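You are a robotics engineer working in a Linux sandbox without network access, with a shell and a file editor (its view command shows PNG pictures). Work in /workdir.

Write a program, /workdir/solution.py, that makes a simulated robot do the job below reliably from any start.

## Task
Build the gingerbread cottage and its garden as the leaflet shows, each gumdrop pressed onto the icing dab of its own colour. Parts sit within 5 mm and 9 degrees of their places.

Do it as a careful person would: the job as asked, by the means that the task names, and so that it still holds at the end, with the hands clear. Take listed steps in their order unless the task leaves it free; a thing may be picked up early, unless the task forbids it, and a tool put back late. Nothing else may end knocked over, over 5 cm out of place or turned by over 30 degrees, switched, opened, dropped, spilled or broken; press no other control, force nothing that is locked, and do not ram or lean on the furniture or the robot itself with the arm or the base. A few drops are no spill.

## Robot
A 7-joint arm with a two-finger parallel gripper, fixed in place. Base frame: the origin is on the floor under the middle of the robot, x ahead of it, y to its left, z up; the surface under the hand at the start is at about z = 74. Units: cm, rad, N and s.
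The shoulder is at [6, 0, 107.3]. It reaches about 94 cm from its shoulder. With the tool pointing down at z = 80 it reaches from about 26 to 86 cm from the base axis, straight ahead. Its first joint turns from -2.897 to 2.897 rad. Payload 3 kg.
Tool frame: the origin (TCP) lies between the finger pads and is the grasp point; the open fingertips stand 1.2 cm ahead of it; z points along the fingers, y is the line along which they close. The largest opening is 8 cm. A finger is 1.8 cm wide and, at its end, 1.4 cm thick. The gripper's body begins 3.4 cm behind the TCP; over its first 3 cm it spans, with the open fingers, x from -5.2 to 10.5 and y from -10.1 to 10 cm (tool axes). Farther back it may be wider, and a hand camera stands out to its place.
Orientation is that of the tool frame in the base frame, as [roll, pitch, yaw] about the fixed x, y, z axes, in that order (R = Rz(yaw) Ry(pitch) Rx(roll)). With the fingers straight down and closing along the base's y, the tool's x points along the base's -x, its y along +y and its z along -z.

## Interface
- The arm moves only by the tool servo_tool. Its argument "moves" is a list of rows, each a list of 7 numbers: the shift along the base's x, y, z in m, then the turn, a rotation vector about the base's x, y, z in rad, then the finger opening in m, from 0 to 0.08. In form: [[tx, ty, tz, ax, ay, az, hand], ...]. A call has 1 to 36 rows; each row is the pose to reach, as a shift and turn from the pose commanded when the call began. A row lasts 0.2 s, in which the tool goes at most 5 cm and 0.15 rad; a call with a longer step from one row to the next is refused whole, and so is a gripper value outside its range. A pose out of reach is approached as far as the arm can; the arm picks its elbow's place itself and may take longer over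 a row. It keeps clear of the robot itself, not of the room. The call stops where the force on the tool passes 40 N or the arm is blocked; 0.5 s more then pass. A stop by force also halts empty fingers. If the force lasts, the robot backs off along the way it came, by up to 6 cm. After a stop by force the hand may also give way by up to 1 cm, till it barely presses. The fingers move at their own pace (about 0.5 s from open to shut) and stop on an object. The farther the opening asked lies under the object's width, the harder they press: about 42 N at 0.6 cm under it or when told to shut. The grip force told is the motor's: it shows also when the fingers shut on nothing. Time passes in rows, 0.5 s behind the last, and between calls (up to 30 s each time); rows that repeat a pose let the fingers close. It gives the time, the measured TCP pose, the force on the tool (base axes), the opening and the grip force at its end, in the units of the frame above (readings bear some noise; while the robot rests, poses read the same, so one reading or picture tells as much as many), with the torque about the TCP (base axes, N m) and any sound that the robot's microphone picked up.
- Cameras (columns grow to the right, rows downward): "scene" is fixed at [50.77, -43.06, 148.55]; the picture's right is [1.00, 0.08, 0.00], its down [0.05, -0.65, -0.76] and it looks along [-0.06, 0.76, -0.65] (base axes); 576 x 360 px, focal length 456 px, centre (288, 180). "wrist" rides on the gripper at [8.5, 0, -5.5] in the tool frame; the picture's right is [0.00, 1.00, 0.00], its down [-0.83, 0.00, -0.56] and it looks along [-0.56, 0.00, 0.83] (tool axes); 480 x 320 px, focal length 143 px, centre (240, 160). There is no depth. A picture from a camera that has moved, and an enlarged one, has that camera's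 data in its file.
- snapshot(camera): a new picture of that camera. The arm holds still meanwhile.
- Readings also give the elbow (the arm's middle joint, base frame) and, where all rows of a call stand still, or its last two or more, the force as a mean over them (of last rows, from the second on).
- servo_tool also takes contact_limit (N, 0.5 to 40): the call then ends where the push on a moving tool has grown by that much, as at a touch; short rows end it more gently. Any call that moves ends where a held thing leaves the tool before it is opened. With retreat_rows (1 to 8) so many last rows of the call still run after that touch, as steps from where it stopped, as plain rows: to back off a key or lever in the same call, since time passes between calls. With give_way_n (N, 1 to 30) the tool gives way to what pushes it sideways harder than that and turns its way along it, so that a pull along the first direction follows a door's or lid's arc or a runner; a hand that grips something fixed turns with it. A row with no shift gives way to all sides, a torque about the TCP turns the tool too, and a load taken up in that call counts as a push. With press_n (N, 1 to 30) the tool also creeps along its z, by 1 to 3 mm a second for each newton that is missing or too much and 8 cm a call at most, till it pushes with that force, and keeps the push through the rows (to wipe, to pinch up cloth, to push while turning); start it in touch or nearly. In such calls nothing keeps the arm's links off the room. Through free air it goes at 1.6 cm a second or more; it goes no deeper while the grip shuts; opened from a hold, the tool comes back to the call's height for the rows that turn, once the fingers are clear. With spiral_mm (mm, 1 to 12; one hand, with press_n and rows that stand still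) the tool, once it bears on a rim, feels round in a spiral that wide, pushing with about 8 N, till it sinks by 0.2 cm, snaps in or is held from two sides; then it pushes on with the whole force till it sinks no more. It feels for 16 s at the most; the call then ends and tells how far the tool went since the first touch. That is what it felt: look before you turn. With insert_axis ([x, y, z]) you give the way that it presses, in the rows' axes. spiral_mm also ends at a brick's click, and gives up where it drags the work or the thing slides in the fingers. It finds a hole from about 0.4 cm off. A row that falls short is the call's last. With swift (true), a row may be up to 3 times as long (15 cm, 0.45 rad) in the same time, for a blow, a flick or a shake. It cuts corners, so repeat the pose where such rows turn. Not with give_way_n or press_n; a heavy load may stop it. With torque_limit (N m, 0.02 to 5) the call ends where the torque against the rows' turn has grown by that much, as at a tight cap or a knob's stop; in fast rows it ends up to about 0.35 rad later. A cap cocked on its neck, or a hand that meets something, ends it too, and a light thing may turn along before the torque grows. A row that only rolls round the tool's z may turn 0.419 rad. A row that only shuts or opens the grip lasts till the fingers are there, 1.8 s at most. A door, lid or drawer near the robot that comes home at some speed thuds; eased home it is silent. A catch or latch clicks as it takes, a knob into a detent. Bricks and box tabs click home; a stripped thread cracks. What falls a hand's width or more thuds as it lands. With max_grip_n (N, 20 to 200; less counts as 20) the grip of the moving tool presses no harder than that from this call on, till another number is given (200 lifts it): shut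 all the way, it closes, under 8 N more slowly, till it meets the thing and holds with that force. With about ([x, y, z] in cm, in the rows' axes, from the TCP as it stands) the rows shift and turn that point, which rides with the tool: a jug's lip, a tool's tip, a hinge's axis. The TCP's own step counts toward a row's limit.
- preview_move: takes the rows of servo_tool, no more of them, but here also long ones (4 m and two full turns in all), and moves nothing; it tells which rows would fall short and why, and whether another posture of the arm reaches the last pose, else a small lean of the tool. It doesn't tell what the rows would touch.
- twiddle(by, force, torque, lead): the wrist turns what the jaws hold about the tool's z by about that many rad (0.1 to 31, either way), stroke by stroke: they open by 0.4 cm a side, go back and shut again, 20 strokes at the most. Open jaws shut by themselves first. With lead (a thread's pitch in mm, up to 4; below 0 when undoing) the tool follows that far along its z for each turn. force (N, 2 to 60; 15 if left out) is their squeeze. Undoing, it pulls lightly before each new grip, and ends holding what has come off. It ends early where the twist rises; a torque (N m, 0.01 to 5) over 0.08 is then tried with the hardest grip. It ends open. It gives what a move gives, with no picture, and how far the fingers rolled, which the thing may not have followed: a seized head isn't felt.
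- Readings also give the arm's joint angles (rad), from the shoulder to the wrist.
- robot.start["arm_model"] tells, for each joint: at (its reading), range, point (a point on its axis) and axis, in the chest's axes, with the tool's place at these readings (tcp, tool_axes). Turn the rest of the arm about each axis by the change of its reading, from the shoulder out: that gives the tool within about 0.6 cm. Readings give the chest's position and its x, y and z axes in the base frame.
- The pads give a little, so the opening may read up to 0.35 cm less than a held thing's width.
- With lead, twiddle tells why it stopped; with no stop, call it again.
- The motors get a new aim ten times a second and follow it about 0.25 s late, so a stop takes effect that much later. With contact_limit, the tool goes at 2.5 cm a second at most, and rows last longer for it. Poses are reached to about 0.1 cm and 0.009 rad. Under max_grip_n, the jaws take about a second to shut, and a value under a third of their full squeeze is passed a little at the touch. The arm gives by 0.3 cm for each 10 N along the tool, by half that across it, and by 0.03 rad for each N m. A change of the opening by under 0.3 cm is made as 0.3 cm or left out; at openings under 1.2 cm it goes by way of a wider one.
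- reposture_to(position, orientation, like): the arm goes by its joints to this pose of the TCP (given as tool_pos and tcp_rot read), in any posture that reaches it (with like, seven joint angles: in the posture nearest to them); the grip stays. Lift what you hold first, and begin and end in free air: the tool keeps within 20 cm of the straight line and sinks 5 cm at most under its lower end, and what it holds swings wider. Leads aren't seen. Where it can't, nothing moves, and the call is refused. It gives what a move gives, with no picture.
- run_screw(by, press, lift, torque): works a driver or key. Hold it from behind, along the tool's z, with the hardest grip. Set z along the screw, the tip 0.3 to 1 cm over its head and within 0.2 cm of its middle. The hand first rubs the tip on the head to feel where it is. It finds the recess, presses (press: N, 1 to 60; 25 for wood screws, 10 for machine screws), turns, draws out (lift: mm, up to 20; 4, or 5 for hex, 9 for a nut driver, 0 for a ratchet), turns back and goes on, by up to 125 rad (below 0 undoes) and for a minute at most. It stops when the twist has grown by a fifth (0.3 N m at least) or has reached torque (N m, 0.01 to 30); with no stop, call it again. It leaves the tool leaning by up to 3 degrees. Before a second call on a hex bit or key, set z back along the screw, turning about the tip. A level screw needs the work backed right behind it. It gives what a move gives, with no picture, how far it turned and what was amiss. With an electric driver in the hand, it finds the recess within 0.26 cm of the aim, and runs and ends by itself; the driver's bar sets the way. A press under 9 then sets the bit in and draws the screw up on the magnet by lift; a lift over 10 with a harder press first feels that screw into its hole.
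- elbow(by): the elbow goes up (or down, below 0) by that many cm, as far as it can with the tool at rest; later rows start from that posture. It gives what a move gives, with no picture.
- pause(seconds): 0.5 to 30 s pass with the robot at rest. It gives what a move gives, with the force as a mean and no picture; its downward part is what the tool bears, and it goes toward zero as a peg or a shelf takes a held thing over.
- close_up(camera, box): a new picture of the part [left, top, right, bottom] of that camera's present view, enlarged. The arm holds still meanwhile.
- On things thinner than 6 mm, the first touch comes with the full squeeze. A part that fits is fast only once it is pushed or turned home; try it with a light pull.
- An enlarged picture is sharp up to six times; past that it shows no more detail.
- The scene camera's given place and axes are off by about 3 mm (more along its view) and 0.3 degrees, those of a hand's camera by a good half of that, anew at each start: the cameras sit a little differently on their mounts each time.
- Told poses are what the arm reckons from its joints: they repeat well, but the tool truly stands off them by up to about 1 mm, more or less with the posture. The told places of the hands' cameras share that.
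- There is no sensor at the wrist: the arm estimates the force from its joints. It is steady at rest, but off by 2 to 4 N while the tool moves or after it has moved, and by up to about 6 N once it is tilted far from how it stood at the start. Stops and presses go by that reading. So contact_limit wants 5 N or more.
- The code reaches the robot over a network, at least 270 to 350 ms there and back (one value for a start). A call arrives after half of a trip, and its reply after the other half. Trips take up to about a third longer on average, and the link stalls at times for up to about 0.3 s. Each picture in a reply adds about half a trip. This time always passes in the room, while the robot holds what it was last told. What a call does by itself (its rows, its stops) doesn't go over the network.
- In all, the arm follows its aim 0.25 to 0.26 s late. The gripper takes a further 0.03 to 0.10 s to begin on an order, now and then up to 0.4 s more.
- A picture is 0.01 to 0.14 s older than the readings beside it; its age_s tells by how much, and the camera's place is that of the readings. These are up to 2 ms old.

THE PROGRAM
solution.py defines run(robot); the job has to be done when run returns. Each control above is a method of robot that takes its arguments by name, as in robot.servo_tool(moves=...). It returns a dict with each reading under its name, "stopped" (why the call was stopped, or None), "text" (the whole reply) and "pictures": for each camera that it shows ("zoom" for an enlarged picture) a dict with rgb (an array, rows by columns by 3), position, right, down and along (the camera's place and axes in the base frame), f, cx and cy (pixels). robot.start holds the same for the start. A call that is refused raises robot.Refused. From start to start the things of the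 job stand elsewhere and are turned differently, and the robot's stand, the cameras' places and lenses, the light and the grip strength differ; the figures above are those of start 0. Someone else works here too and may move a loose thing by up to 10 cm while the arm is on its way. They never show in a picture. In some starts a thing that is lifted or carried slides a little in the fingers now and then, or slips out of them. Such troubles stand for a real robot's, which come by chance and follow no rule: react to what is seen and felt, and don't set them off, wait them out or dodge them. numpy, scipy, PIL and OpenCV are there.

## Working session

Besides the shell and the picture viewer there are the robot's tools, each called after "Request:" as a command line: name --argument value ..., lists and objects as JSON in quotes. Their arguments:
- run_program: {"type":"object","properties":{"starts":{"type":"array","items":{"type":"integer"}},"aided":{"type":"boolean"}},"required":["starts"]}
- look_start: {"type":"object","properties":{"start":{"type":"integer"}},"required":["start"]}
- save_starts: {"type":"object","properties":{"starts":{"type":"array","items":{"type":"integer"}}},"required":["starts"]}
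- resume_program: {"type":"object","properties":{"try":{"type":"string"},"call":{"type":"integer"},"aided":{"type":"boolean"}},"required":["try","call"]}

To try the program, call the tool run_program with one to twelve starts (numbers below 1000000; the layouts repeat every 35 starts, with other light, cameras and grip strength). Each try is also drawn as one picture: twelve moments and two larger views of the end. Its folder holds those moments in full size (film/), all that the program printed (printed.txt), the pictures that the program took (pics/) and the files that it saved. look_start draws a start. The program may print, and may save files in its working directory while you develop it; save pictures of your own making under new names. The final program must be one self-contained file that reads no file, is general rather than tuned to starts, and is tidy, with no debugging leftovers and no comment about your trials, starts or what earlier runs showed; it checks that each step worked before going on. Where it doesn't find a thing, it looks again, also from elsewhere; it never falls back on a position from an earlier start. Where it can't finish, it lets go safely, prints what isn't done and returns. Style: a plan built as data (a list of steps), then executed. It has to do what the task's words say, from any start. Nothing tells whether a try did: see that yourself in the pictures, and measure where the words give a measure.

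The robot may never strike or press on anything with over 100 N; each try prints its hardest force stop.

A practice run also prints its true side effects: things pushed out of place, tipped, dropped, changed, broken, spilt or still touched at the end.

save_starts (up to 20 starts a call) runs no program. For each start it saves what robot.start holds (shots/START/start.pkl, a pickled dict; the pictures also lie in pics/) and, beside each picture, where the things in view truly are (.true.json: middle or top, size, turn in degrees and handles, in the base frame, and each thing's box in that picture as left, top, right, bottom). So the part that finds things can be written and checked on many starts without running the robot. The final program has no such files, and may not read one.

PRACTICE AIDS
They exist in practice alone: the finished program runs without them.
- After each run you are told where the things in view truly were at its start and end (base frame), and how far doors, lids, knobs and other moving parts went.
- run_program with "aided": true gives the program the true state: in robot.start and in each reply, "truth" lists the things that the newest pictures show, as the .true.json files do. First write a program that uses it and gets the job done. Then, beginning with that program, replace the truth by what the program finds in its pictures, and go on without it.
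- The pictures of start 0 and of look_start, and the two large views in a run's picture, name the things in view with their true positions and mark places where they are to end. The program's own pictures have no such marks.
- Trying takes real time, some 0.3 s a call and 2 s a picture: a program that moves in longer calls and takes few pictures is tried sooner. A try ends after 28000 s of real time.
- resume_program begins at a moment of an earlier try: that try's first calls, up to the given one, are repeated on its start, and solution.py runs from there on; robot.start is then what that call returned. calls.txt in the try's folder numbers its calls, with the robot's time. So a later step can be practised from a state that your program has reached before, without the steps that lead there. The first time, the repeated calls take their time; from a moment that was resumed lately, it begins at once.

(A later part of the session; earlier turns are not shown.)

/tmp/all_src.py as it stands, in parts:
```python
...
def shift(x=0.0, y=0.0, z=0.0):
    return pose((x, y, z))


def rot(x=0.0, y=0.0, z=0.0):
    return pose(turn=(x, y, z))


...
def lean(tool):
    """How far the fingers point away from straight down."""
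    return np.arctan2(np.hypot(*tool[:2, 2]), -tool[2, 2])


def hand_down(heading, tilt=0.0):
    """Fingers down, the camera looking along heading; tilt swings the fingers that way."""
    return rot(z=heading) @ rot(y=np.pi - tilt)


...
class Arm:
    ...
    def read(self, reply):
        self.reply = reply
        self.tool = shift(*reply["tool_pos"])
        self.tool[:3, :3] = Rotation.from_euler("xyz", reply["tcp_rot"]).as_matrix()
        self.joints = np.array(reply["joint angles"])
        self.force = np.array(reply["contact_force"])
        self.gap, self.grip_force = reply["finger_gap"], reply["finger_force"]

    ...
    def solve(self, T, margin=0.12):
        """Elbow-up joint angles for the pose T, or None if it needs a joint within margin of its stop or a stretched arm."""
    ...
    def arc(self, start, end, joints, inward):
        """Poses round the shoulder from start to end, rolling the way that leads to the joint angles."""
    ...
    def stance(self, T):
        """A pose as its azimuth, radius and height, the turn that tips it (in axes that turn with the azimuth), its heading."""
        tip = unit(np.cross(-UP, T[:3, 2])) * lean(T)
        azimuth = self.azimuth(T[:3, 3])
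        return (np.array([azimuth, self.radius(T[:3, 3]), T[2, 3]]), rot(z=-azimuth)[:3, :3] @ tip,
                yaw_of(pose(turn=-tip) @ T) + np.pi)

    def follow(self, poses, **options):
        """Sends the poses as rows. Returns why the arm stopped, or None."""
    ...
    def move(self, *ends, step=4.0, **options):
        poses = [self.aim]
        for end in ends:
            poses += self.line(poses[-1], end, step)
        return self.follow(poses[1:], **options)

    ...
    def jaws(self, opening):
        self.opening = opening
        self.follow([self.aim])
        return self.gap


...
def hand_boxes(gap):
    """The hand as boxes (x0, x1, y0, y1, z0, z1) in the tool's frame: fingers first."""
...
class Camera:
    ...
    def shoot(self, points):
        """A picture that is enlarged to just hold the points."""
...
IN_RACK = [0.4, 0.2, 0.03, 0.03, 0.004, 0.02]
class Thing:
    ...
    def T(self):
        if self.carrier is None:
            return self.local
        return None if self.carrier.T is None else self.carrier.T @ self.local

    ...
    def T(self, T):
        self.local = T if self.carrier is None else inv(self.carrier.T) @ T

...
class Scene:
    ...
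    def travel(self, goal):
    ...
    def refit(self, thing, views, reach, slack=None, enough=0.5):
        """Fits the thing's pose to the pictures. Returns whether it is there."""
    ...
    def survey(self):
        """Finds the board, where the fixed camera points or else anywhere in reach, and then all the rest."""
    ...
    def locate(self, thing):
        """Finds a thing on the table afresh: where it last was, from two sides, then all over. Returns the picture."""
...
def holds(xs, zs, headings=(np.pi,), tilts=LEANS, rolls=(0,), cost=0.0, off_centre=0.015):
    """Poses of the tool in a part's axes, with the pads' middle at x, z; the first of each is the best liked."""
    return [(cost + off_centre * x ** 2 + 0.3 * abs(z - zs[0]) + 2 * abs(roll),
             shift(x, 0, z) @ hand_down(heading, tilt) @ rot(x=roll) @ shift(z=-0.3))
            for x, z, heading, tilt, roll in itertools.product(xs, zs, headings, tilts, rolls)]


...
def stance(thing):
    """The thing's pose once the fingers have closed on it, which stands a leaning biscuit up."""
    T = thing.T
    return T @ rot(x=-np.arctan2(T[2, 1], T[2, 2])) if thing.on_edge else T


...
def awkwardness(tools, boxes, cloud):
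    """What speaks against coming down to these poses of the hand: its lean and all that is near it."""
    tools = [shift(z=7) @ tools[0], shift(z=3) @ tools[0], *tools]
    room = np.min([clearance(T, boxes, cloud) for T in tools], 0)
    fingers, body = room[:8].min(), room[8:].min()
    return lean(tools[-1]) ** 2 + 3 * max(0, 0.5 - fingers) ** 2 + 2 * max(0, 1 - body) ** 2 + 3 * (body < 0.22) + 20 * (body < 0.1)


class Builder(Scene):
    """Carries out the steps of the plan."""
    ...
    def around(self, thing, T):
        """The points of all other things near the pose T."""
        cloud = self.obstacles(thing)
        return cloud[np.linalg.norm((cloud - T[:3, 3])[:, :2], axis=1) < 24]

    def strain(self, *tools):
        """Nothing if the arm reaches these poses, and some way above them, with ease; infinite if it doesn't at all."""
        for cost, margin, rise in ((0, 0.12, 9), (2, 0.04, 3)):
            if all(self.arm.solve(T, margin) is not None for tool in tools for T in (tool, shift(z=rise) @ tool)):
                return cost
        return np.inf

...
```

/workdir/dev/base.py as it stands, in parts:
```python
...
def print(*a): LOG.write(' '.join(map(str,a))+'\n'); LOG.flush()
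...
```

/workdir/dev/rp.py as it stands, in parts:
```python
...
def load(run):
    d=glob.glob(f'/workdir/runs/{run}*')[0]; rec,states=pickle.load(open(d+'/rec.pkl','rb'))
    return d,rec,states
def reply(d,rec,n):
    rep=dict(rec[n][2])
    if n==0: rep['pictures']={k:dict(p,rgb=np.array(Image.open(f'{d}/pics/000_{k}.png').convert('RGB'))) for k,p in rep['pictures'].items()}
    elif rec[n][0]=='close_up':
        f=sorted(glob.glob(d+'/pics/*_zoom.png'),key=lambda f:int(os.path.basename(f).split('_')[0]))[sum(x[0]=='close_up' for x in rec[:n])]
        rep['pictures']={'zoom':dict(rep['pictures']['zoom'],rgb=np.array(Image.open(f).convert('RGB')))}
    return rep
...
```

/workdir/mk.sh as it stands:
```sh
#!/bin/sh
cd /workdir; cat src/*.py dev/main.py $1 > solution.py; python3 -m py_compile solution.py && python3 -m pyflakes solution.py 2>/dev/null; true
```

Request:
run_program --starts '[159]' --aided true

```text
start 159: the program crashed; ended at 632 s after 484 calls; force stops 0; side effects: none; picture: runs/053_start159/film.png
truly, at the start (base frame, cm): iced cake board middle [39.3, 48.5, 75.1], turned 136.0 degrees; gingerbread side wall middle [19.0, 66.4, 78.2], turned 63.0 degrees; doorway gable middle [12.2, 69.8, 79.7], turned 63.0 degrees; gingerbread roof panel middle [12.7, 45.1, 75.0], turned -141.0 degrees; gingerbread fence middle [65.1, 39.9, 76.9], turned 17.0 degrees; gingerbread side wall middle [22.3, 64.6, 78.2], turned 63.0 degrees; window gable middle [15.6, 68.1, 79.7], turned 63.0 degrees; gingerbread roof panel middle [-5.7, 71.0, 75.0], turned 92.0 degrees; gingerbread fence middle [66.2, 36.5, 76.9], turned 17.0 degrees; forked tree half middle [69.4, 26.2, 78.8], turned 17.0 degrees; pointed tree half middle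 [68.4, 29.6, 79.1], turned 17.0 degrees; red gingerbread door middle [67.3, 33.0, 77.3], turned 17.0 degrees; wafer roll middle [37.0, 22.4, 74.7], turned 144.0 degrees; red gumdrop middle [38.0, 13.8, 75.0], turned 7.0 degrees; yellow gumdrop middle [33.1, 33.1, 75.0], turned -24.0 degrees; green gumdrop middle [43.5, 13.2, 75.0], turned 123.0 degrees
truly, at the end (base frame, cm): iced cake board middle [39.3, 48.5, 75.1], turned 136.0 degrees; gingerbread side wall middle [19.0, 66.4, 78.2], turned 63.0 degrees; doorway gable middle [12.2, 69.8, 79.7], turned 63.0 degrees; gingerbread roof panel middle [12.7, 45.1, 75.0], turned -141.0 degrees; gingerbread fence middle [65.1, 39.9, 76.9], turned 17.0 degrees; gingerbread side wall middle [22.3, 64.6, 78.2], turned 63.0 degrees; window gable middle [15.6, 68.1, 79.7], turned 63.0 degrees; gingerbread roof panel middle [-5.7, 71.0, 75.0], turned 92.0 degrees; gingerbread fence middle [66.2, 36.5, 76.9], turned 17.0 degrees; forked tree half middle [69.4, 26.2, 78.8], turned 17.0 degrees; pointed tree half middle [68.4, 29.6, 79.1], turned 17.0 degrees; red gingerbread door middle [67.3, 33.0, 77.3], turned 17.0 degrees; wafer roll middle [37.0, 22.4, 74.7], turned 144.0 degrees; red gumdrop middle [38.0, 13.8, 75.0], turned 7.0 degrees; yellow gumdrop middle [33.1, 33.1, 75.0], turned -24.0 degrees; green gumdrop middle [43.5, 13.2, 75.0], turned 123.0 degrees
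(1.5, 1.0) dz0: 0.72:.81*1.5 .81*1.5 | 0.7:.62*1.5 .77*1.6 | 0.68:.62 .64*1.6 | 0.65:.62*1.5 .64*1.7 | 0.48:.40*1.4 .40 | 0.44:.40 .40 | 0.4:.40 .40 | 0.35:.40 .40*1.5 | 0.31:.40 .40 | 
(1.5, 1.0) dz0.05: 0.72:.79*1.6 .68 | 0.7:.68*1.5 .77*1.5 | 0.68:.57*1.4 .59 | 0.65:.57*1.5 .59 | 0.48:.40 .40 | 0.44:.40 .40 | 0.4:.40 .40 | 0.35:.40 .40 | 0.31:.40 .40 | 
(1.5, 1.1) dz0: 0.8:.79*1.5 .81*1.6 | 0.7:.62*1.4 .62*1.5 | 0.5:.40 .40 | 0.4:.40 .40 | 
(1.5, 1.1) dz0.05: 0.8:.79 .84*1.6 | 0.7:.77*1.5 .59*1.4 | 0.5:.40 .40 | 0.4:.40 .40 | 
(1.5,) dz0: 0.9:.99 .99 | 0.72:.79 .79 | 0.7:.59 .59 | 0.68:.59 .59 | 0.64:.59 .59 | 0.6:.59 .59 | 0.5:.40*1.4 .40 | 
(1.5,) dz0.05: 0.9:.99 .99 | 0.72:.79 .79 | 0.7:.59 .59 | 0.68:.59 .59 | 0.64:.59 .59 | 0.6:.59 .59 | 0.5:.40 .40 | 
(1.5, 0.8) dz0: 0.5:.40*1.6 .42*1.6 | 0.44:.42*1.6 .40*1.5 | 0.4:.42 .48 | 0.35:.29*1.5 .40*1.5 | 0.31:.40*1.4 .24 | 0.28:.18 .20*1.5 | 0.2:.18 .22 | 
(1.5, 0.8) dz0.05: 0.5:.57*1.6 .42*1.5 | 0.44:.42*1.6 .42*1.6 | 0.4:.42*1.5 .37 | 0.35:.40*1.7 .42*1.5 | 0.31:.29*1.5 .24 | 0.28:.22*1.7 .22*1.5 | 0.2:.18*1.5 .22*1.6 | 
(1.5, 0.6) dz0: 0.3:.20*1.7 .33*1.6 | 0.28:.79 .08*1.6 | 0.2:.11*1.7 .20*2.1 | 0.1:.00 .00 | 0.0:.00*1.4 .00 | 
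(1.5, 0.6) dz0.05: 0.3:.24*1.6 .37*1.9 | 0.28:.31*1.6 .18*1.5 | 0.2:.20*2.1 .24*2.1 | 0.1:.00 .00 | 0.0:.00 .00 | 
Traceback (most recent call last):
  File "solution.py", line 1478, in run
    log('END clock',SPY.rec[-1][2].get('clock')); pickle.dump((SPY.rec,SPY.states),open('rec.pkl','wb')); pickle.dump(SPY.shots,open('shots.pkl','wb'))
                                                                                                          ~~~~~~~~~~~^^^^^^^^^^^^^^^^^^^^^^^^^^^^^^^^^^
AttributeError: Can't get local object 'Spy.__getattr__.<locals>.g'
```

```bash
cd /workdir/dev && grep -h "choose fence" ../runs/05[012]*/log.txt | cut -d' ' -f4- | tr '\n' ';'; echo; cat > x_whip.py <<'E'

FROM=[1.0]*10+[1.1]*5+[1.2]*5+[1.5]*8
VARS=[('fence',[2.8,-2.8],3.65),('fence',[0],3.75),('door',[0],4.75),('forked tree',[0],7.2),('pointed tree',[0],8.2)]
def _run(robot):
    b=Builder(robot); arm=b.arm; b.survey(); used=[]
    for k,(name,xs,z) in enumerate(VARS):
        thing=[t for t in b.things if t.name==name and t not in used][0]; used.append(thing)
        try:
            b.locate(thing.carrier); bx=hand_boxes(1.5); cl=b.around(thing,thing.T)
            opts=sorted(((awkwardness([thing.T@G],bx,cl),i,G) for i,(c,G) in enumerate(holds(xs,[z],(np.pi,0)))),key=lambda o:o[:2])
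            c,_,G=next(o for o in opts if not b.strain(thing.T@o[2]))
            if c>3: print(name,'no room'); continue
            arm.jaws(0.); arm.jaws(1.5)
            b.travel(shift(z=3.5)@stance(thing)@G); view=b.camera.shoot(thing.cloud)
            if not b.refit(thing,[view],.7,IN_RACK,.6): print(name,'not seen'); continue
            tool0=stance(thing)@G; mouth=shift(*(thing.T@G-tool0)[:3,3])@tool0
            arm.move(shift(z=3)@mouth,shift(z=2)@mouth,step=1.5)
            if arm.move(mouth,tool0,step=.6,contact_limit=8): print(name,'met'); arm.move(shift(z=4)@arm.aim); continue
        except Trouble as e: print(name,e); continue
        arm.heard=''; out=[]
        for n,s in enumerate(FROM):
            arm.jaws(1.8); arm.move(tool0@shift(y=(0,.04,-.03)[n%3])); arm.jaws(s)
            arm.jaws(.46); out.append(f'{arm.gap:.2f}/{arm.grip_force:.1f}')
            if 'crash' in arm.heard: break
        print(name,xs[0],z,f'tilt {lean(G):.2f}','BROKE' if 'crash' in arm.heard else 'ok',n,s,' '.join(out[:3]))
        arm.jaws(2.4); arm.move(shift(z=6)@arm.aim,step=1.5)
E
cd .. && ./mk.sh dev/x_whip.py
```

```text
1.203 [1.545 -0.0 3.947] -0.149 0.989;1.149 [0.88 0.0 3.92] 0.435 -0.9;0.64 [0.839 -0.0 3.937] -0.296 0.955;3.668 [2.766 0.0 4.198] -0.112 -0.994;0.867 [0.88 -0.0 3.92] -0.435 0.9;0.932 [1.589 -0.0 4.187] -0.296 0.955;1.036 [-0.919 0.0 3.548] 0.565 0.825;3.203 [1.545 -0.0 3.947] -0.149 0.989;0.639 [0.839 -0.0 3.937] -0.296 0.955;0.679 [0.88 -0.0 3.92] -0.435 0.9;1.251 [-1.63 0.0 3.57] 0.435 0.9;0.639 [0.839 -0.0 3.937] -0.296 0.955;1.417 [-0.919 0.0 3.898] 0.565 0.825;0.775 [0.0 -0.0 3.95] -0.0 1.0;1.351 [1.63 -0.0 4.17] -0.435 0.9;0.601 [0.0 -0.0 3.95] -0.0 1.0;1.611 [-1.63 0.0 4.17] 0.435 0.9;1.057 [-0.919 0.0 4.148] 0.565 0.825;1.593 [1.63 -0.0 4.17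] -0.435 0.9;0.776 [0.0 -0.0 3.95] -0.0 1.0;1.483 [-1.63 0.0 4.17] 0.435 0.9;0.775 [0.0 -0.0 3.95] -0.0 1.0;
```

Request:
run_program --starts '[159,119,115]' --aided true

```text
start 159: the program ran to its end; ended at 352 s after 230 calls; force stops 0; side effects: gb fence0 broken; gb fence1 broken; gb tree0 broken; gb door broken; picture: runs/054_start159/film.png
truly, at the start (base frame, cm): iced cake board middle [39.3, 48.5, 75.1], turned 136.0 degrees; gingerbread side wall middle [19.0, 66.4, 78.2], turned 63.0 degrees; doorway gable middle [12.2, 69.8, 79.7], turned 63.0 degrees; gingerbread roof panel middle [12.7, 45.1, 75.0], turned -141.0 degrees; gingerbread fence middle [65.1, 39.9, 76.9], turned 17.0 degrees; gingerbread side wall middle [22.3, 64.6, 78.2], turned 63.0 degrees; window gable middle [15.6, 68.1, 79.7], turned 63.0 degrees; gingerbread roof panel middle [-5.7, 71.0, 75.0], turned 92.0 degrees; gingerbread fence middle [66.2, 36.5, 76.9], turned 17.0 degrees; forked tree half middle [69.4, 26.2, 78.8], turned 17.0 degrees; pointed tree half middle [68.4, 29.6, 79.1], turned 17.0 degrees; red gingerbread door middle [67.3, 33.0, 77.3], turned 17.0 degrees; wafer roll middle [37.0, 22.4, 74.7], turned 144.0 degrees; red gumdrop middle [38.0, 13.8, 75.0], turned 7.0 degrees; yellow gumdrop middle [33.1, 33.1, 75.0], turned -24.0 degrees; green gumdrop middle [43.5, 13.2, 75.0], turned 123.0 degrees
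truly, at the end (base frame, cm): iced cake board middle [39.3, 48.5, 75.1], turned 136.0 degrees; gingerbread side wall middle [19.0, 66.4, 78.2], turned 63.0 degrees; doorway gable middle [12.2, 69.8, 79.7], turned 63.0 degrees; gingerbread roof panel middle [12.7, 45.1, 75.0], turned -141.0 degrees; gingerbread fence middle [137.9, -1877.4, -5997.9], turned 18.0 degrees; gingerbread side wall middle [22.3, 64.6, 78.2], turned 63.0 degrees; window gable middle [15.6, 68.1, 79.7], turned 63.0 degrees; gingerbread roof panel middle [-5.7, 71.0, 75.0], turned 92.0 degrees; gingerbread fence middle [-145.0, -2160.2, -5997.9], turned 17.0 degrees; forked tree half middle [69.5, 26.2, 78.8], turned 17.0 degrees; pointed tree half middle [68.4, 29.7, 79.1], turned 19.0 degrees; red gingerbread door middle [-357.1, -2372.4, -5997.5], turned 17.0 degrees; purple gumdrop middle [26.0, 40.1, 75.0], turned 179.0 degrees; narrow slotted block middle [67.3, 33.1, 75.0], turned -73.0 degrees; blue sweet tile middle [52.8, 18.9, 74.5], turned -45.0 degrees
fence 2.8 3.65 tilt 0.30 BROKE 1 1.0 0.59/5.9 0.86/19.5
fence 0 3.75 tilt 0.00 BROKE 2 1.0 0.59/6.1 0.59/6.3 1.12/31.3
door 0 4.75 tilt 0.75 BROKE 1 1.0 0.57/5.5 0.73/18.2
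forked tree 0 7.2 tilt 0.00 BROKE 4 1.0 0.59/5.4 0.59/6.7 0.59/6.5
pointed tree 0 8.2 tilt 0.00 ok 27 1.5 0.59/6.0 0.59/6.4 0.59/6.1

start 119: the program ran to its end; ended at 291 s after 190 calls; force stops 0; side effects: gb fence0 broken; gb fence1 broken; gb tree0 broken; gb tree1 broken; gb door broken; picture: runs/054_start119/film.png
truly, at the start (base frame, cm): iced cake board middle [48.6, 56.1, 75.1], turned -44.0 degrees; gingerbread side wall middle [27.0, 74.1, 78.2], turned 43.0 degrees; doorway gable middle [21.9, 79.6, 79.7], turned 43.0 degrees; gingerbread roof panel middle [18.0, 60.6, 75.0], turned 55.0 degrees; gingerbread fence middle [64.7, 45.5, 76.9], turned 48.0 degrees; gingerbread side wall middle [29.6, 71.3, 78.2], turned 43.0 degrees; window gable middle [24.5, 76.9, 79.7], turned 43.0 degrees; gingerbread roof panel middle [3.1, 83.0, 75.0], turned -175.0 degrees; gingerbread fence middle [67.4, 43.1, 76.9], turned 48.0 degrees; forked tree half middle [75.4, 35.8, 78.8], turned 48.0 degrees; pointed tree half middle [72.7, 38.2, 79.1], turned 48.0 degrees; red gingerbread door middle [70.1, 40.7, 77.3], turned 48.0 degrees; wafer roll middle [52.3, 25.6, 74.7], turned -132.0 degrees; red gumdrop middle [26.7, 45.8, 75.0], turned 164.0 degrees; yellow gumdrop middle [59.2, 29.3, 75.5], turned -166.0 degrees; green gumdrop middle [61.3, 37.4, 75.5], turned -114.0 degrees
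truly, at the end (base frame, cm): iced cake board middle [48.6, 56.1, 75.1], turned -44.0 degrees; gingerbread side wall middle [27.0, 74.1, 78.2], turned 43.0 degrees; doorway gable middle [21.9, 79.6, 79.7], turned 43.0 degrees; gingerbread roof panel middle [18.0, 60.6, 75.0], turned 55.0 degrees; gingerbread fence middle [148.5, -1866.8, -5997.9], turned 48.0 degrees; gingerbread side wall middle [29.6, 71.3, 78.2], turned 43.0 degrees; window gable middle [24.5, 76.9, 79.7], turned 43.0 degrees; gingerbread roof panel middle [3.1, 83.0, 75.0], turned -175.0 degrees; gingerbread fence middle [-134.3, -2149.6, -5997.9], turned 48.0 degrees; forked tree half middle [75.4, 35.8, 78.8], turned 47.0 degrees; pointed tree half middle [72.6, 38.3, 79.1], turned 48.0 degrees; red gingerbread door middle [-346.5, -2361.7, -5997.5], turned 48.0 degrees; wafer roll middle [52.3, 25.6, 74.7], turned -132.0 degrees; red gumdrop middle [26.7, 45.8, 75.0], turned 164.0 degrees; yellow gumdrop middle [59.2, 29.3, 75.5], turned -166.0 degrees; green gumdrop middle [61.3, 37.4, 75.5], turned -114.0 degrees
fence 2.8 3.65 tilt 0.30 BROKE 1 1.0 0.58/7.1 0.79/23.0
fence 0 3.75 tilt 0.00 BROKE 1 1.0 0.58/7.3 0.76/21.1
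door 0 4.75 tilt 0.75 BROKE 1 1.0 0.58/7.5 0.85/20.6
forked tree 0 7.2 tilt 0.00 BROKE 20 1.5 0.60/7.8 0.60/8.3 0.60/8.0
pointed tree 0 8.2 tilt 0.00 BROKE 2 1.0 0.58/7.5 0.58/6.2 0.58/9.0

start 115: the program ran to its end; ended at 204 s after 119 calls; force stops 0; side effects: gb fence0 broken; gb fence1 broken; gb tree0 broken; gb tree1 broken; gb door broken; picture: runs/054_start115/film.png
truly, at the start (base frame, cm): iced cake board middle [52.9, -3.9, 75.1], turned 15.0 degrees; gingerbread side wall middle [65.4, 21.4, 78.2], turned 11.0 degrees; doorway gable middle [63.9, 28.8, 79.7], turned 11.0 degrees; gingerbread roof panel middle [47.5, 44.9, 75.0], turned 154.0 degrees; gingerbread fence middle [62.9, -31.6, 76.9], turned 5.0 degrees; gingerbread side wall middle [66.1, 17.6, 78.2], turned 11.0 degrees; window gable middle [64.6, 25.1, 79.7], turned 11.0 degrees; gingerbread roof panel middle [44.7, 24.3, 75.0], turned -116.0 degrees; gingerbread fence middle [63.2, -35.2, 76.9], turned 5.0 degrees; forked tree half middle [64.0, -46.0, 78.8], turned 5.0 degrees; pointed tree half middle [63.7, -42.4, 79.1], turned 5.0 degrees; red gingerbread door middle [63.4, -38.8, 77.3], turned 5.0 degrees; wafer roll middle [39.2, -29.3, 74.7], turned -167.0 degrees; red gumdrop middle [51.2, -26.9, 75.5], turned -154.0 degrees; yellow gumdrop middle [77.1, -31.2, 75.0], turned -33.0 degrees; green gumdrop middle [72.3, -24.5, 75.0], turned 178.0 degrees
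truly, at the end (base frame, cm): iced cake board middle [52.9, -3.9, 75.1], turned 15.0 degrees; gingerbread side wall middle [65.4, 21.4, 78.2], turned 11.0 degrees; doorway gable middle [63.9, 28.8, 79.7], turned 11.0 degrees; gingerbread roof panel middle [47.5, 44.9, 75.0], turned 154.0 degrees; gingerbread fence middle [-1230.6, -1434.5, -5997.9], turned 4.0 degrees; gingerbread side wall middle [66.1, 17.6, 78.2], turned 11.0 degrees; window gable middle [64.6, 25.1, 79.7], turned 11.0 degrees; gingerbread roof panel middle [44.7, 24.3, 75.0], turned -116.0 degrees; gingerbread fence middle [-1630.6, -1434.3, -5997.9], turned 4.0 degrees; forked tree half middle [64.0, -46.0, 78.8], turned 5.0 degrees; pointed tree half middle [63.7, -42.4, 79.1], turned 4.0 degrees; red gingerbread door middle [-1930.6, -1434.2, -5997.5], turned 4.0 degrees; wafer roll middle [39.2, -29.3, 74.7], turned -167.0 degrees; red gumdrop middle [51.2, -26.9, 75.5], turned -154.0 degrees; yellow gumdrop middle [77.1, -31.2, 75.0], turned -33.0 degrees; green gumdrop middle [72.3, -24.5, 75.0], turned 178.0 degrees
fence 2.8 3.65 tilt 0.30 BROKE 1 1.0 0.57/7.3 0.76/22.0
fence 0 3.75 tilt 0.00 BROKE 2 1.0 0.60/8.5 0.60/10.1 1.20/41.4
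door 0 4.75 tilt 0.75 BROKE 1 1.0 0.57/7.9 0.69/39.0
forked tree 0 7.2 tilt 0.00 BROKE 2 1.0 0.60/8.4 0.60/9.6 0.60/5.8
pointed tree 0 8.2 tilt 0.00 BROKE 1 1.0 0.60/8.2 0.60/6.1
```

```bash
cd /workdir/dev && python3 - <<'E'
from rp import *
for d in sorted(glob.glob('/workdir/runs/054*')+glob.glob('/workdir/runs/051*')):
    rec,st=pickle.load(open(d+'/rec.pkl','rb')); print(d[-12:])
    for n,(k,kw,r) in enumerate(rec):
        if 'crash' in r['text'] and k=='servo_tool' and not kw.get('max_grip_n'):
            print('  ',' '.join(f"[{rec[m][1]['moves'][-1][6]*100:.2f}>{rec[m][2]['finger_gap']:.2f} {rec[m][2]['finger_force']:.0f}N {rec[m][2]['clock']-rec[m-1][2]['clock']:.1f}]" for m in range(n-7,n+1) if rec[m][0]=='servo_tool' and 'clock' in rec[m-1][2]))
E
```

```text
051_start115
   [1.50>1.50 0N 1.2] [1.50>1.50 0N 1.3] [1.00>0.99 0N 1.2] [0.46>0.60 10N 1.5] [1.50>1.50 0N 1.5] [1.50>1.50 0N 1.2] [1.00>0.99 0N 1.1] [0.46>0.76 38N 1.9]
051_start119
   [1.50>1.48 0N 1.3] [1.50>1.48 0N 1.2] [1.00>0.97 0N 1.0] [0.46>0.58 9N 1.4] [1.50>1.48 0N 1.2] [1.50>1.48 0N 1.2] [1.00>0.97 0N 1.2] [0.46>0.82 21N 2.2]
051_start159
   [1.50>1.50 0N 1.9] [1.50>1.50 0N 1.3] [1.00>0.99 0N 1.1] [0.46>0.59 6N 1.2] [1.50>1.50 0N 1.3] [1.50>1.50 0N 1.2] [1.00>0.99 0N 1.4] [0.46>0.81 19N 1.8]
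054_start115
   [1.80>1.79 0N 1.6] [1.80>1.79 0N 1.0] [1.00>0.99 0N 1.1] [0.46>0.57 7N 1.3] [1.80>1.79 0N 1.2] [1.80>1.79 0N 1.0] [1.00>0.97 0N 1.3] [0.46>0.76 22N 2.0]
   [1.80>1.79 0N 1.3] [1.80>1.79 0N 1.0] [1.00>0.99 0N 1.2] [0.46>0.60 10N 1.3] [1.80>1.79 0N 1.0] [1.80>1.79 0N 1.0] [1.00>0.99 0N 1.3] [0.46>1.20 41N 1.9]
   [1.80>1.79 0N 1.0] [1.80>1.79 0N 1.0] [1.00>0.99 0N 1.2] [0.46>0.57 8N 1.1] [1.80>1.77 0N 1.2] [1.80>1.77 0N 1.1] [1.00>0.97 0N 1.2] [0.46>0.69 39N 1.7]
   [1.80>1.79 0N 1.3] [1.80>1.79 0N 1.0] [1.00>0.99 0N 1.1] [0.46>0.60 10N 1.2] [1.80>1.79 0N 1.2] [1.80>1.79 0N 1.1] [1.00>0.97 0N 1.2] [0.46>0.60 6N 1.8]
   [1.80>1.79 0N 1.5] [1.80>1.79 0N 1.1] [1.00>0.99 0N 1.3] [0.46>0.60 8N 1.2] [1.80>1.79 0N 1.0] [1.80>1.79 0N 1.1] [1.00>0.99 0N 1.0] [0.46>0.60 6N 2.1]
054_start119
   [1.80>1.80 0N 1.0] [1.80>1.80 0N 1.1] [1.00>1.00 0N 1.2] [0.46>0.58 7N 1.0] [1.80>1.78 0N 1.2] [1.80>1.78 0N 1.0] [1.00>0.97 0N 1.2] [0.46>0.79 23N 1.8]
   [1.80>1.80 0N 1.5] [1.80>1.80 0N 1.0] [1.00>1.00 0N 1.2] [0.46>0.58 7N 1.2] [1.80>1.78 0N 1.3] [1.80>1.78 0N 1.0] [1.00>0.97 0N 1.2] [0.46>0.76 21N 1.7]
   [1.80>1.80 0N 1.5] [1.80>1.80 0N 1.0] [1.00>1.00 0N 1.1] [0.46>0.58 8N 1.2] [1.80>1.78 0N 1.2] [1.80>1.78 0N 1.0] [1.00>0.96 0N 1.0] [0.46>0.85 21N 2.5]
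   [1.80>1.80 0N 1.2] [1.80>1.80 0N 1.0] [1.20>1.20 0N 1.2] [0.46>0.60 8N 1.3] [1.80>1.80 0N 1.2] [1.80>1.80 0N 1.0] [1.50>1.50 0N 1.6] [0.46>0.60 7N 1.2]
   [1.80>1.78 0N 1.2] [1.80>1.78 0N 1.0] [1.00>0.97 0N 1.2] [0.46>0.58 6N 1.2] [1.80>1.78 0N 1.3] [1.80>1.78 0N 1.0] [1.00>0.97 0N 1.0] [0.46>0.58 9N 1.8]
054_start159
   [1.80>1.80 0N 1.6] [1.80>1.80 0N 1.1] [1.00>0.99 0N 1.1] [0.46>0.59 6N 1.2] [1.80>1.78 0N 1.3] [1.80>1.78 0N 1.1] [1.00>0.99 0N 1.2] [0.46>0.86 20N 1.9]
   [1.80>1.78 0N 1.3] [1.80>1.78 0N 1.0] [1.00>0.99 0N 1.3] [0.46>0.59 6N 1.3] [1.80>1.78 0N 1.2] [1.80>1.78 0N 1.1] [1.00>0.99 0N 1.3] [0.46>1.12 31N 2.1]
   [1.80>1.80 0N 1.5] [1.80>1.80 0N 1.1] [1.00>0.99 0N 1.3] [0.46>0.57 6N 1.1] [1.80>1.78 0N 1.3] [1.80>1.78 0N 1.1] [1.00>0.97 0N 1.3] [0.46>0.73 18N 1.8]
   [1.80>1.78 0N 1.3] [1.80>1.78 0N 1.1] [1.00>0.99 0N 1.2] [0.46>0.59 7N 1.4] [1.80>1.78 0N 1.3] [1.80>1.78 0N 1.0] [1.00>0.99 0N 1.3] [0.46>0.59 7N 2.2]
```

```bash
cd /workdir/dev && python3 - <<'E'
s=open('x_whip.py').read()
s=s.replace("FROM=[1.0]*10+[1.1]*5+[1.2]*5+[1.5]*8","FROM=[1.0]*14+[1.1]*6")
s=s.replace("arm.jaws(.46); out.append(f'{arm.gap:.2f}/{arm.grip_force:.1f}')","g0,t0=arm.gap,arm.reply['clock']; arm.jaws(.35); out.append(f'{g0:.2f}'[1:]+f'/{arm.grip_force:.0f}'+(f'*{arm.reply[\"clock\"]-t0:.1f}' if arm.reply['clock']-t0>1.45 else ''))")
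s=s.replace("' '.join(out[:3])","' '.join(out)")
open('x_whip.py','w').write(s)
E
cd .. && ./mk.sh dev/x_whip.py
```

```text
(no output)
```

Request:
run_program --starts '[119,115]' --aided true

```text
start 119: the program ran to its end; ended at 234 s after 145 calls; force stops 0; side effects: gb fence0 broken; gb fence1 broken; gb tree0 broken; gb tree1 broken; gb door broken; picture: runs/055_start119/film.png
truly, at the start (base frame, cm): iced cake board middle [48.6, 56.1, 75.1], turned -44.0 degrees; gingerbread side wall middle [27.0, 74.1, 78.2], turned 43.0 degrees; doorway gable middle [21.9, 79.6, 79.7], turned 43.0 degrees; gingerbread roof panel middle [18.0, 60.6, 75.0], turned 55.0 degrees; gingerbread fence middle [64.7, 45.5, 76.9], turned 48.0 degrees; gingerbread side wall middle [29.6, 71.3, 78.2], turned 43.0 degrees; window gable middle [24.5, 76.9, 79.7], turned 43.0 degrees; gingerbread roof panel middle [3.1, 83.0, 75.0], turned -175.0 degrees; gingerbread fence middle [67.4, 43.1, 76.9], turned 48.0 degrees; forked tree half middle [75.4, 35.8, 78.8], turned 48.0 degrees; pointed tree half middle [72.7, 38.2, 79.1], turned 48.0 degrees; red gingerbread door middle [70.1, 40.7, 77.3], turned 48.0 degrees; wafer roll middle [52.3, 25.6, 74.7], turned -132.0 degrees; red gumdrop middle [26.7, 45.8, 75.0], turned 164.0 degrees; yellow gumdrop middle [59.2, 29.3, 75.5], turned -166.0 degrees; green gumdrop middle [61.3, 37.4, 75.5], turned -114.0 degrees
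truly, at the end (base frame, cm): iced cake board middle [48.6, 56.1, 75.1], turned -44.0 degrees; gingerbread side wall middle [27.0, 74.1, 78.2], turned 43.0 degrees; doorway gable middle [21.9, 79.6, 79.7], turned 43.0 degrees; gingerbread roof panel middle [18.0, 60.6, 75.0], turned 55.0 degrees; gingerbread fence middle [148.5, -1866.8, -5997.9], turned 48.0 degrees; gingerbread side wall middle [29.6, 71.3, 78.2], turned 43.0 degrees; window gable middle [24.5, 76.9, 79.7], turned 43.0 degrees; gingerbread roof panel middle [3.1, 83.0, 75.0], turned -175.0 degrees; gingerbread fence middle [-134.3, -2149.6, -5997.9], turned 48.0 degrees; forked tree half middle [75.3, 35.8, 78.8], turned 47.0 degrees; pointed tree half middle [72.7, 38.3, 79.1], turned 48.0 degrees; red gingerbread door middle [-346.5, -2361.7, -5997.5], turned 48.0 degrees; wafer roll middle [52.3, 25.6, 74.7], turned -132.0 degrees; red gumdrop middle [26.7, 45.8, 75.0], turned 164.0 degrees; yellow gumdrop middle [59.2, 29.3, 75.5], turned -166.0 degrees; green gumdrop middle [61.3, 37.4, 75.5], turned -114.0 degrees
fence 2.8 3.65 tilt 0.30 BROKE 0 1.0 .00/21*1.7
fence 0 3.75 tilt 0.00 BROKE 0 1.0 .00/20*1.9
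door 0 4.75 tilt 0.75 BROKE 14 1.1 .00/20*1.8 .03/12 .94/10 .94/11 .94/11*1.6 .94/11 .94/11 .94/10 .94/12 .94/11 .94/12 .94/11 .94/11 .94/11 .06/39
forked tree 0 7.2 tilt 0.00 BROKE 0 1.0 .00/16*1.7
pointed tree 0 8.2 tilt 0.00 BROKE 0 1.0 .00/13*1.9

start 115: the program ran to its end; ended at 161 s after 83 calls; force stops 0; side effects: gb fence0 broken; gb fence1 broken; gb tree0 broken; gb door broken; picture: runs/055_start115/film.png
truly, at the start (base frame, cm): iced cake board middle [52.9, -3.9, 75.1], turned 15.0 degrees; gingerbread side wall middle [65.4, 21.4, 78.2], turned 11.0 degrees; doorway gable middle [63.9, 28.8, 79.7], turned 11.0 degrees; gingerbread roof panel middle [47.5, 44.9, 75.0], turned 154.0 degrees; gingerbread fence middle [62.9, -31.6, 76.9], turned 5.0 degrees; gingerbread side wall middle [66.1, 17.6, 78.2], turned 11.0 degrees; window gable middle [64.6, 25.1, 79.7], turned 11.0 degrees; gingerbread roof panel middle [44.7, 24.3, 75.0], turned -116.0 degrees; gingerbread fence middle [63.2, -35.2, 76.9], turned 5.0 degrees; forked tree half middle [64.0, -46.0, 78.8], turned 5.0 degrees; pointed tree half middle [63.7, -42.4, 79.1], turned 5.0 degrees; red gingerbread door middle [63.4, -38.8, 77.3], turned 5.0 degrees; wafer roll middle [39.2, -29.3, 74.7], turned -167.0 degrees; red gumdrop middle [51.2, -26.9, 75.5], turned -154.0 degrees; yellow gumdrop middle [77.1, -31.2, 75.0], turned -33.0 degrees; green gumdrop middle [72.3, -24.5, 75.0], turned 178.0 degrees
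truly, at the end (base frame, cm): iced cake board middle [52.9, -3.9, 75.1], turned 15.0 degrees; gingerbread side wall middle [65.4, 21.4, 78.2], turned 11.0 degrees; doorway gable middle [63.9, 28.8, 79.7], turned 11.0 degrees; gingerbread roof panel middle [47.5, 44.9, 75.0], turned 154.0 degrees; gingerbread fence middle [-1230.6, -1434.5, -5997.9], turned 5.0 degrees; gingerbread side wall middle [66.1, 17.6, 78.2], turned 11.0 degrees; window gable middle [64.6, 25.1, 79.7], turned 11.0 degrees; gingerbread roof panel middle [44.7, 24.3, 75.0], turned -116.0 degrees; gingerbread fence middle [-1630.6, -1434.4, -5997.9], turned 5.0 degrees; forked tree half middle [64.0, -46.0, 78.8], turned 5.0 degrees; pointed tree half middle [63.7, -42.0, 79.1], turned 5.0 degrees; red gingerbread door middle [-1930.6, -1434.2, -5997.5], turned 5.0 degrees; wafer roll middle [39.2, -29.3, 74.7], turned -167.0 degrees; red gumdrop middle [51.2, -26.9, 75.5], turned -154.0 degrees; yellow gumdrop middle [77.1, -31.2, 75.0], turned -33.0 degrees; green gumdrop middle [72.3, -24.5, 75.0], turned 178.0 degrees
fence 2.8 3.65 tilt 0.30 BROKE 0 1.0 .99/23*1.6
fence 0 3.75 tilt 0.00 BROKE 0 1.0 .99/24*1.7
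door 0 4.75 tilt 0.75 BROKE 0 1.0 .99/23*1.5
forked tree 0 7.2 tilt 0.00 BROKE 0 1.0 .99/14*1.6
pointed tree not seen
```

```bash
cd /workdir/dev && cat > x_grip.py <<'E'

SEQ=[(1.0,a) for a in (.44,.42,.40,.38) for _ in range(5)]+[(1.1,a) for a in (.5,.46,.42) for _ in range(5)]
def _run(robot):
    b=Builder(robot); arm=b.arm; tr=robot.start['truth']
    for name,z in (('doorway gable',8.7),):
        t=[t for t in tr if name in t['name']][0]
        T=shift(*t['centre'][:2],74.8)@rot(z=np.radians(t['yaw']))
        opts=[T@shift(0,0,z)@hand_down(h,tl)@shift(z=-.3) for tl in (0.15,-.15,.3,-.3) for h in (0,np.pi)]
        tool=[o for o in opts if not b.strain(o)][0]
        arm.move(shift(z=max(0,100-arm.aim[2,3]))@arm.aim); up=shift(z=100-tool[2,3])@tool
        arm.follow(arm.arc(arm.aim,up,arm.solve(up),0)); arm.move(shift(z=3)@tool); arm.heard=''
        last=None
        for n,v in enumerate(SEQ):
            if v!=last: print(); print(v,end=': '); last=v
            if n%5<3: arm.jaws(1.5); arm.move(shift(z=3)@tool,step=1.5); arm.jaws(0.); arm.jaws(1.5); arm.move(shift(z=1)@tool,tool,step=1.)
            else: arm.jaws(1.8)
            g0=arm.jaws(v[0]); t0=arm.reply['clock']; arm.jaws(v[1]); print(f"{g0:.2f}>{arm.gap:.2f}/{arm.grip_force:.1f}/{arm.reply['clock']-t0:.1f}",end=' ')
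            if 'crash' in arm.heard: print('BROKE'); break
        arm.jaws(2); arm.move(shift(z=4)@tool,step=1.5)
E
cd .. && ./mk.sh dev/x_grip.py
```

```text
(no output)
```

Request:
run_program --starts '[123,127,162]' --aided true

```text
start 123: the program ran to its end; ended at 53 s after 39 calls; force stops 0; side effects: gb gable0 broken; picture: runs/056_start123/film.png
truly, at the start (base frame, cm): iced cake board middle [51.9, 50.2, 75.1], turned -44.0 degrees; gingerbread side wall middle [32.8, 71.2, 78.2], turned 33.0 degrees; doorway gable middle [28.6, 77.6, 79.7], turned 33.0 degrees; gingerbread roof panel middle [17.2, 63.6, 75.0], turned -42.0 degrees; gingerbread fence middle [70.6, 37.9, 76.9], turned 49.0 degrees; gingerbread side wall middle [34.9, 68.0, 78.2], turned 33.0 degrees; window gable middle [30.7, 74.4, 79.7], turned 33.0 degrees; gingerbread roof panel middle [10.6, 77.3, 75.0], turned -4.0 degrees; gingerbread fence middle [73.3, 35.5, 76.9], turned 49.0 degrees; forked tree half middle [81.5, 28.4, 78.8], turned 49.0 degrees; pointed tree half middle [78.7, 30.8, 79.1], turned 49.0 degrees; red gingerbread door middle [76.0, 33.1, 77.3], turned 49.0 degrees; wafer roll middle [78.1, 12.8, 74.7], turned 151.0 degrees; red gumdrop middle [42.8, 35.6, 75.0], turned 127.0 degrees; yellow gumdrop middle [59.5, 18.9, 75.0], turned -75.0 degrees; green gumdrop middle [63.1, 14.6, 75.0], turned 62.0 degrees
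truly, at the end (base frame, cm): iced cake board middle [51.9, 50.2, 75.1], turned -44.0 degrees; gingerbread side wall middle [32.8, 71.2, 78.2], turned 33.0 degrees; doorway gable middle [293.8, -1728.8, -5995.1], turned 33.0 degrees; gingerbread roof panel middle [17.2, 63.6, 75.0], turned -42.0 degrees; gingerbread fence middle [70.6, 37.9, 76.9], turned 49.0 degrees; gingerbread side wall middle [34.9, 68.1, 78.2], turned 33.0 degrees; window gable middle [30.8, 74.2, 79.7], turned 33.0 degrees; gingerbread roof panel middle [10.6, 77.3, 75.0], turned -4.0 degrees; gingerbread fence middle [73.3, 35.5, 76.9], turned 49.0 degrees; forked tree half middle [81.5, 28.4, 78.8], turned 49.0 degrees; pointed tree half middle [78.7, 30.8, 79.1], turned 49.0 degrees; red gingerbread door middle [76.0, 33.1, 77.3], turned 49.0 degrees; wafer roll middle [78.1, 12.8, 74.7], turned 151.0 degrees; red gumdrop middle [42.8, 35.6, 75.0], turned 127.0 degrees; yellow gumdrop middle [59.5, 18.9, 75.0], turned -75.0 degrees; green gumdrop middle [63.1, 14.6, 75.0], turned 62.0 degrees

(1.0, 0.44): 1.00>0.60/5.1/1.3 1.00>0.60/5.1/1.2 1.00>0.60/5.9/1.0 1.00>0.60/7.6/1.1 1.00>0.60/7.8/1.1 
(1.0, 0.42): 1.00>0.72/22.2/1.8 BROKE

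start 127: the program ran to its end; ended at 53 s after 39 calls; force stops 0; side effects: gb gable0 broken; picture: runs/056_start127/film.png
truly, at the start (base frame, cm): iced cake board middle [48.2, 36.4, 75.1], turned 54.0 degrees; gingerbread side wall middle [35.0, 61.7, 78.2], turned 41.0 degrees; doorway gable middle [30.0, 67.4, 79.7], turned 41.0 degrees; gingerbread roof panel middle [23.7, 44.9, 75.0], turned -71.0 degrees; gingerbread fence middle [68.4, 28.3, 76.9], turned 38.0 degrees; gingerbread side wall middle [37.5, 58.8, 78.2], turned 41.0 degrees; window gable middle [32.5, 64.5, 79.7], turned 41.0 degrees; gingerbread roof panel middle [13.8, 70.3, 75.0], turned -114.0 degrees; gingerbread fence middle [70.6, 25.5, 76.9], turned 38.0 degrees; forked tree half middle [77.3, 17.0, 78.8], turned 38.0 degrees; pointed tree half middle [75.1, 19.8, 79.1], turned 38.0 degrees; red gingerbread door middle [72.8, 22.6, 77.3], turned 38.0 degrees; wafer roll middle [62.8, 1.0, 74.7], turned 66.0 degrees; red gumdrop middle [79.3, 8.1, 75.0], turned 76.0 degrees; yellow gumdrop middle [64.1, 13.4, 75.5], turned 104.0 degrees; green gumdrop middle [58.2, 12.1, 75.2], turned -70.0 degrees
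truly, at the end (base frame, cm): iced cake board middle [48.2, 36.4, 75.1], turned 54.0 degrees; gingerbread side wall middle [35.0, 61.7, 78.2], turned 41.0 degrees; doorway gable middle [290.3, -1739.4, -5995.1], turned 41.0 degrees; gingerbread roof panel middle [23.7, 44.9, 75.0], turned -71.0 degrees; gingerbread fence middle [68.4, 28.3, 76.9], turned 38.0 degrees; gingerbread side wall middle [37.5, 58.8, 78.2], turned 41.0 degrees; window gable middle [32.5, 64.5, 79.7], turned 41.0 degrees; gingerbread roof panel middle [13.8, 70.3, 75.0], turned -114.0 degrees; gingerbread fence middle [70.6, 25.5, 76.9], turned 38.0 degrees; forked tree half middle [77.3, 17.0, 78.8], turned 38.0 degrees; pointed tree half middle [75.1, 19.8, 79.1], turned 38.0 degrees; red gingerbread door middle [72.8, 22.6, 77.3], turned 38.0 degrees; wafer roll middle [62.8, 1.0, 74.7], turned 66.0 degrees; red gumdrop middle [79.3, 8.1, 75.0], turned 76.0 degrees; yellow gumdrop middle [64.1, 13.4, 75.5], turned 104.0 degrees; green gumdrop middle [58.2, 12.1, 75.2], turned -70.0 degrees

(1.0, 0.44): 0.99>0.60/8.9/1.3 0.99>0.60/9.1/1.3 0.99>0.60/8.6/1.1 0.99>0.60/13.6/1.3 0.99>0.60/13.6/1.1 
(1.0, 0.42): 0.99>0.87/32.6/1.8 BROKE

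start 162: the program ran to its end; ended at 222 s after 174 calls; force stops 0; side effects: gb gable0 broken; picture: runs/056_start162/film.png
truly, at the start (base frame, cm): iced cake board middle [48.2, 36.4, 75.1], turned 54.0 degrees; gingerbread side wall middle [35.0, 61.7, 78.2], turned 41.0 degrees; doorway gable middle [30.0, 67.4, 79.7], turned 41.0 degrees; gingerbread roof panel middle [23.7, 44.9, 75.0], turned -71.0 degrees; gingerbread fence middle [68.4, 28.3, 76.9], turned 38.0 degrees; gingerbread side wall middle [37.5, 58.8, 78.2], turned 41.0 degrees; window gable middle [32.5, 64.5, 79.7], turned 41.0 degrees; gingerbread roof panel middle [13.8, 70.3, 75.0], turned -114.0 degrees; gingerbread fence middle [70.6, 25.5, 76.9], turned 38.0 degrees; forked tree half middle [77.3, 17.0, 78.8], turned 38.0 degrees; pointed tree half middle [75.1, 19.8, 79.1], turned 38.0 degrees; red gingerbread door middle [72.8, 22.6, 77.3], turned 38.0 degrees; wafer roll middle [62.8, 1.0, 74.7], turned 66.0 degrees; red gumdrop middle [79.3, 8.1, 75.0], turned 76.0 degrees; yellow gumdrop middle [64.1, 13.4, 75.5], turned 104.0 degrees; green gumdrop middle [58.2, 12.1, 75.2], turned -70.0 degrees
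truly, at the end (base frame, cm): iced cake board middle [48.2, 36.4, 75.1], turned 54.0 degrees; gingerbread side wall middle [35.0, 61.7, 78.2], turned 41.0 degrees; doorway gable middle [290.6, -1739.8, -5995.1], turned 41.0 degrees; gingerbread roof panel middle [23.7, 44.9, 75.0], turned -71.0 degrees; gingerbread fence middle [68.4, 28.3, 76.9], turned 38.0 degrees; gingerbread side wall middle [37.5, 58.8, 78.2], turned 41.0 degrees; window gable middle [32.5, 64.5, 79.7], turned 41.0 degrees; gingerbread roof panel middle [13.8, 70.3, 75.0], turned -114.0 degrees; gingerbread fence middle [70.6, 25.5, 76.9], turned 38.0 degrees; forked tree half middle [77.3, 17.0, 78.8], turned 38.0 degrees; pointed tree half middle [75.1, 19.8, 79.1], turned 38.0 degrees; red gingerbread door middle [72.8, 22.6, 77.3], turned 38.0 degrees; wafer roll middle [62.8, 1.0, 74.7], turned 66.0 degrees; red gumdrop middle [79.3, 8.1, 75.0], turned 76.0 degrees; yellow gumdrop middle [64.1, 13.4, 75.5], turned 104.0 degrees; green gumdrop middle [58.2, 12.1, 75.2], turned -70.0 degrees

(1.0, 0.44): 0.99>0.61/5.2/1.2 0.99>0.61/4.6/1.2 0.99>0.61/4.6/1.2 0.99>0.61/4.8/1.1 0.99>0.61/4.5/1.2 
(1.0, 0.42): 0.99>0.61/4.9/1.2 0.99>0.61/4.5/1.1 0.99>0.61/4.7/1.1 0.99>0.61/4.5/1.1 0.99>0.61/4.3/1.2 
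(1.0, 0.4): 0.99>0.61/4.3/1.2 0.99>0.61/5.0/1.2 0.99>0.61/4.3/1.2 0.99>0.61/7.1/1.0 0.99>0.61/7.5/1.1 
(1.0, 0.38): 0.99>0.61/23.4/1.0 0.99>0.61/7.0/1.8 0.99>0.61/23.2/1.0 0.99>0.61/23.2/1.2 0.99>0.61/23.1/1.3 
(1.1, 0.5): 1.10>0.61/4.7/1.2 1.10>0.61/5.0/1.1 1.10>0.61/4.6/1.5 1.10>0.61/4.8/1.2 1.10>0.61/4.5/1.2 
(1.1, 0.46): 1.10>0.61/4.6/1.3 1.10>0.61/4.8/1.3 1.10>0.61/5.0/1.1 1.10>0.61/4.5/1.2 1.10>0.61/4.6/1.1 
(1.1, 0.42): 1.10>0.41/0.0/1.3 BROKE
```

```bash
cd /workdir/dev && python3 - <<'E'
s=open('x_whip.py').read()
s=s.replace("FROM=[1.0]*14+[1.1]*6","FROM=[1.1]*24")
s=s.replace("arm.jaws(.35)","arm.jaws(.48)")
s=s.replace("arm.jaws(1.8); arm.move(tool0@shift(y=(0,.04,-.03)[n%3])); arm.jaws(s)","""arm.jaws(1.5 if n%4 else 1.8)
            if n%4==2: arm.move(shift(z=3)@tool0,step=1.5); arm.jaws(0.); arm.jaws(1.5); arm.move(shift(z=1)@tool0,tool0,step=1.)
            arm.jaws(s)""")
s=s.replace("b.survey(); used=[]","""b.survey(); used=[]
    for v in (1.02,1.04,1.06,1.08,1.12,1.16):
        arm.jaws(0.); arm.jaws(1.5); g=arm.jaws(v); t0=arm.reply['clock']; print(v,g,arm.jaws(.48),round(arm.reply['clock']-t0,1),end=' | ')
    print()""")
s=s.replace("f'{g0:.2f}'[1:]+f'/{arm.grip_force:.0f}'","('' if abs(g0-1.1)<.015 else f'{g0:.2f}/')+f'{arm.grip_force:.0f}'")
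open('x_whip.py','w').write(s)
E
cd .. && ./mk.sh dev/x_whip.py
```

```text
(no output)
```

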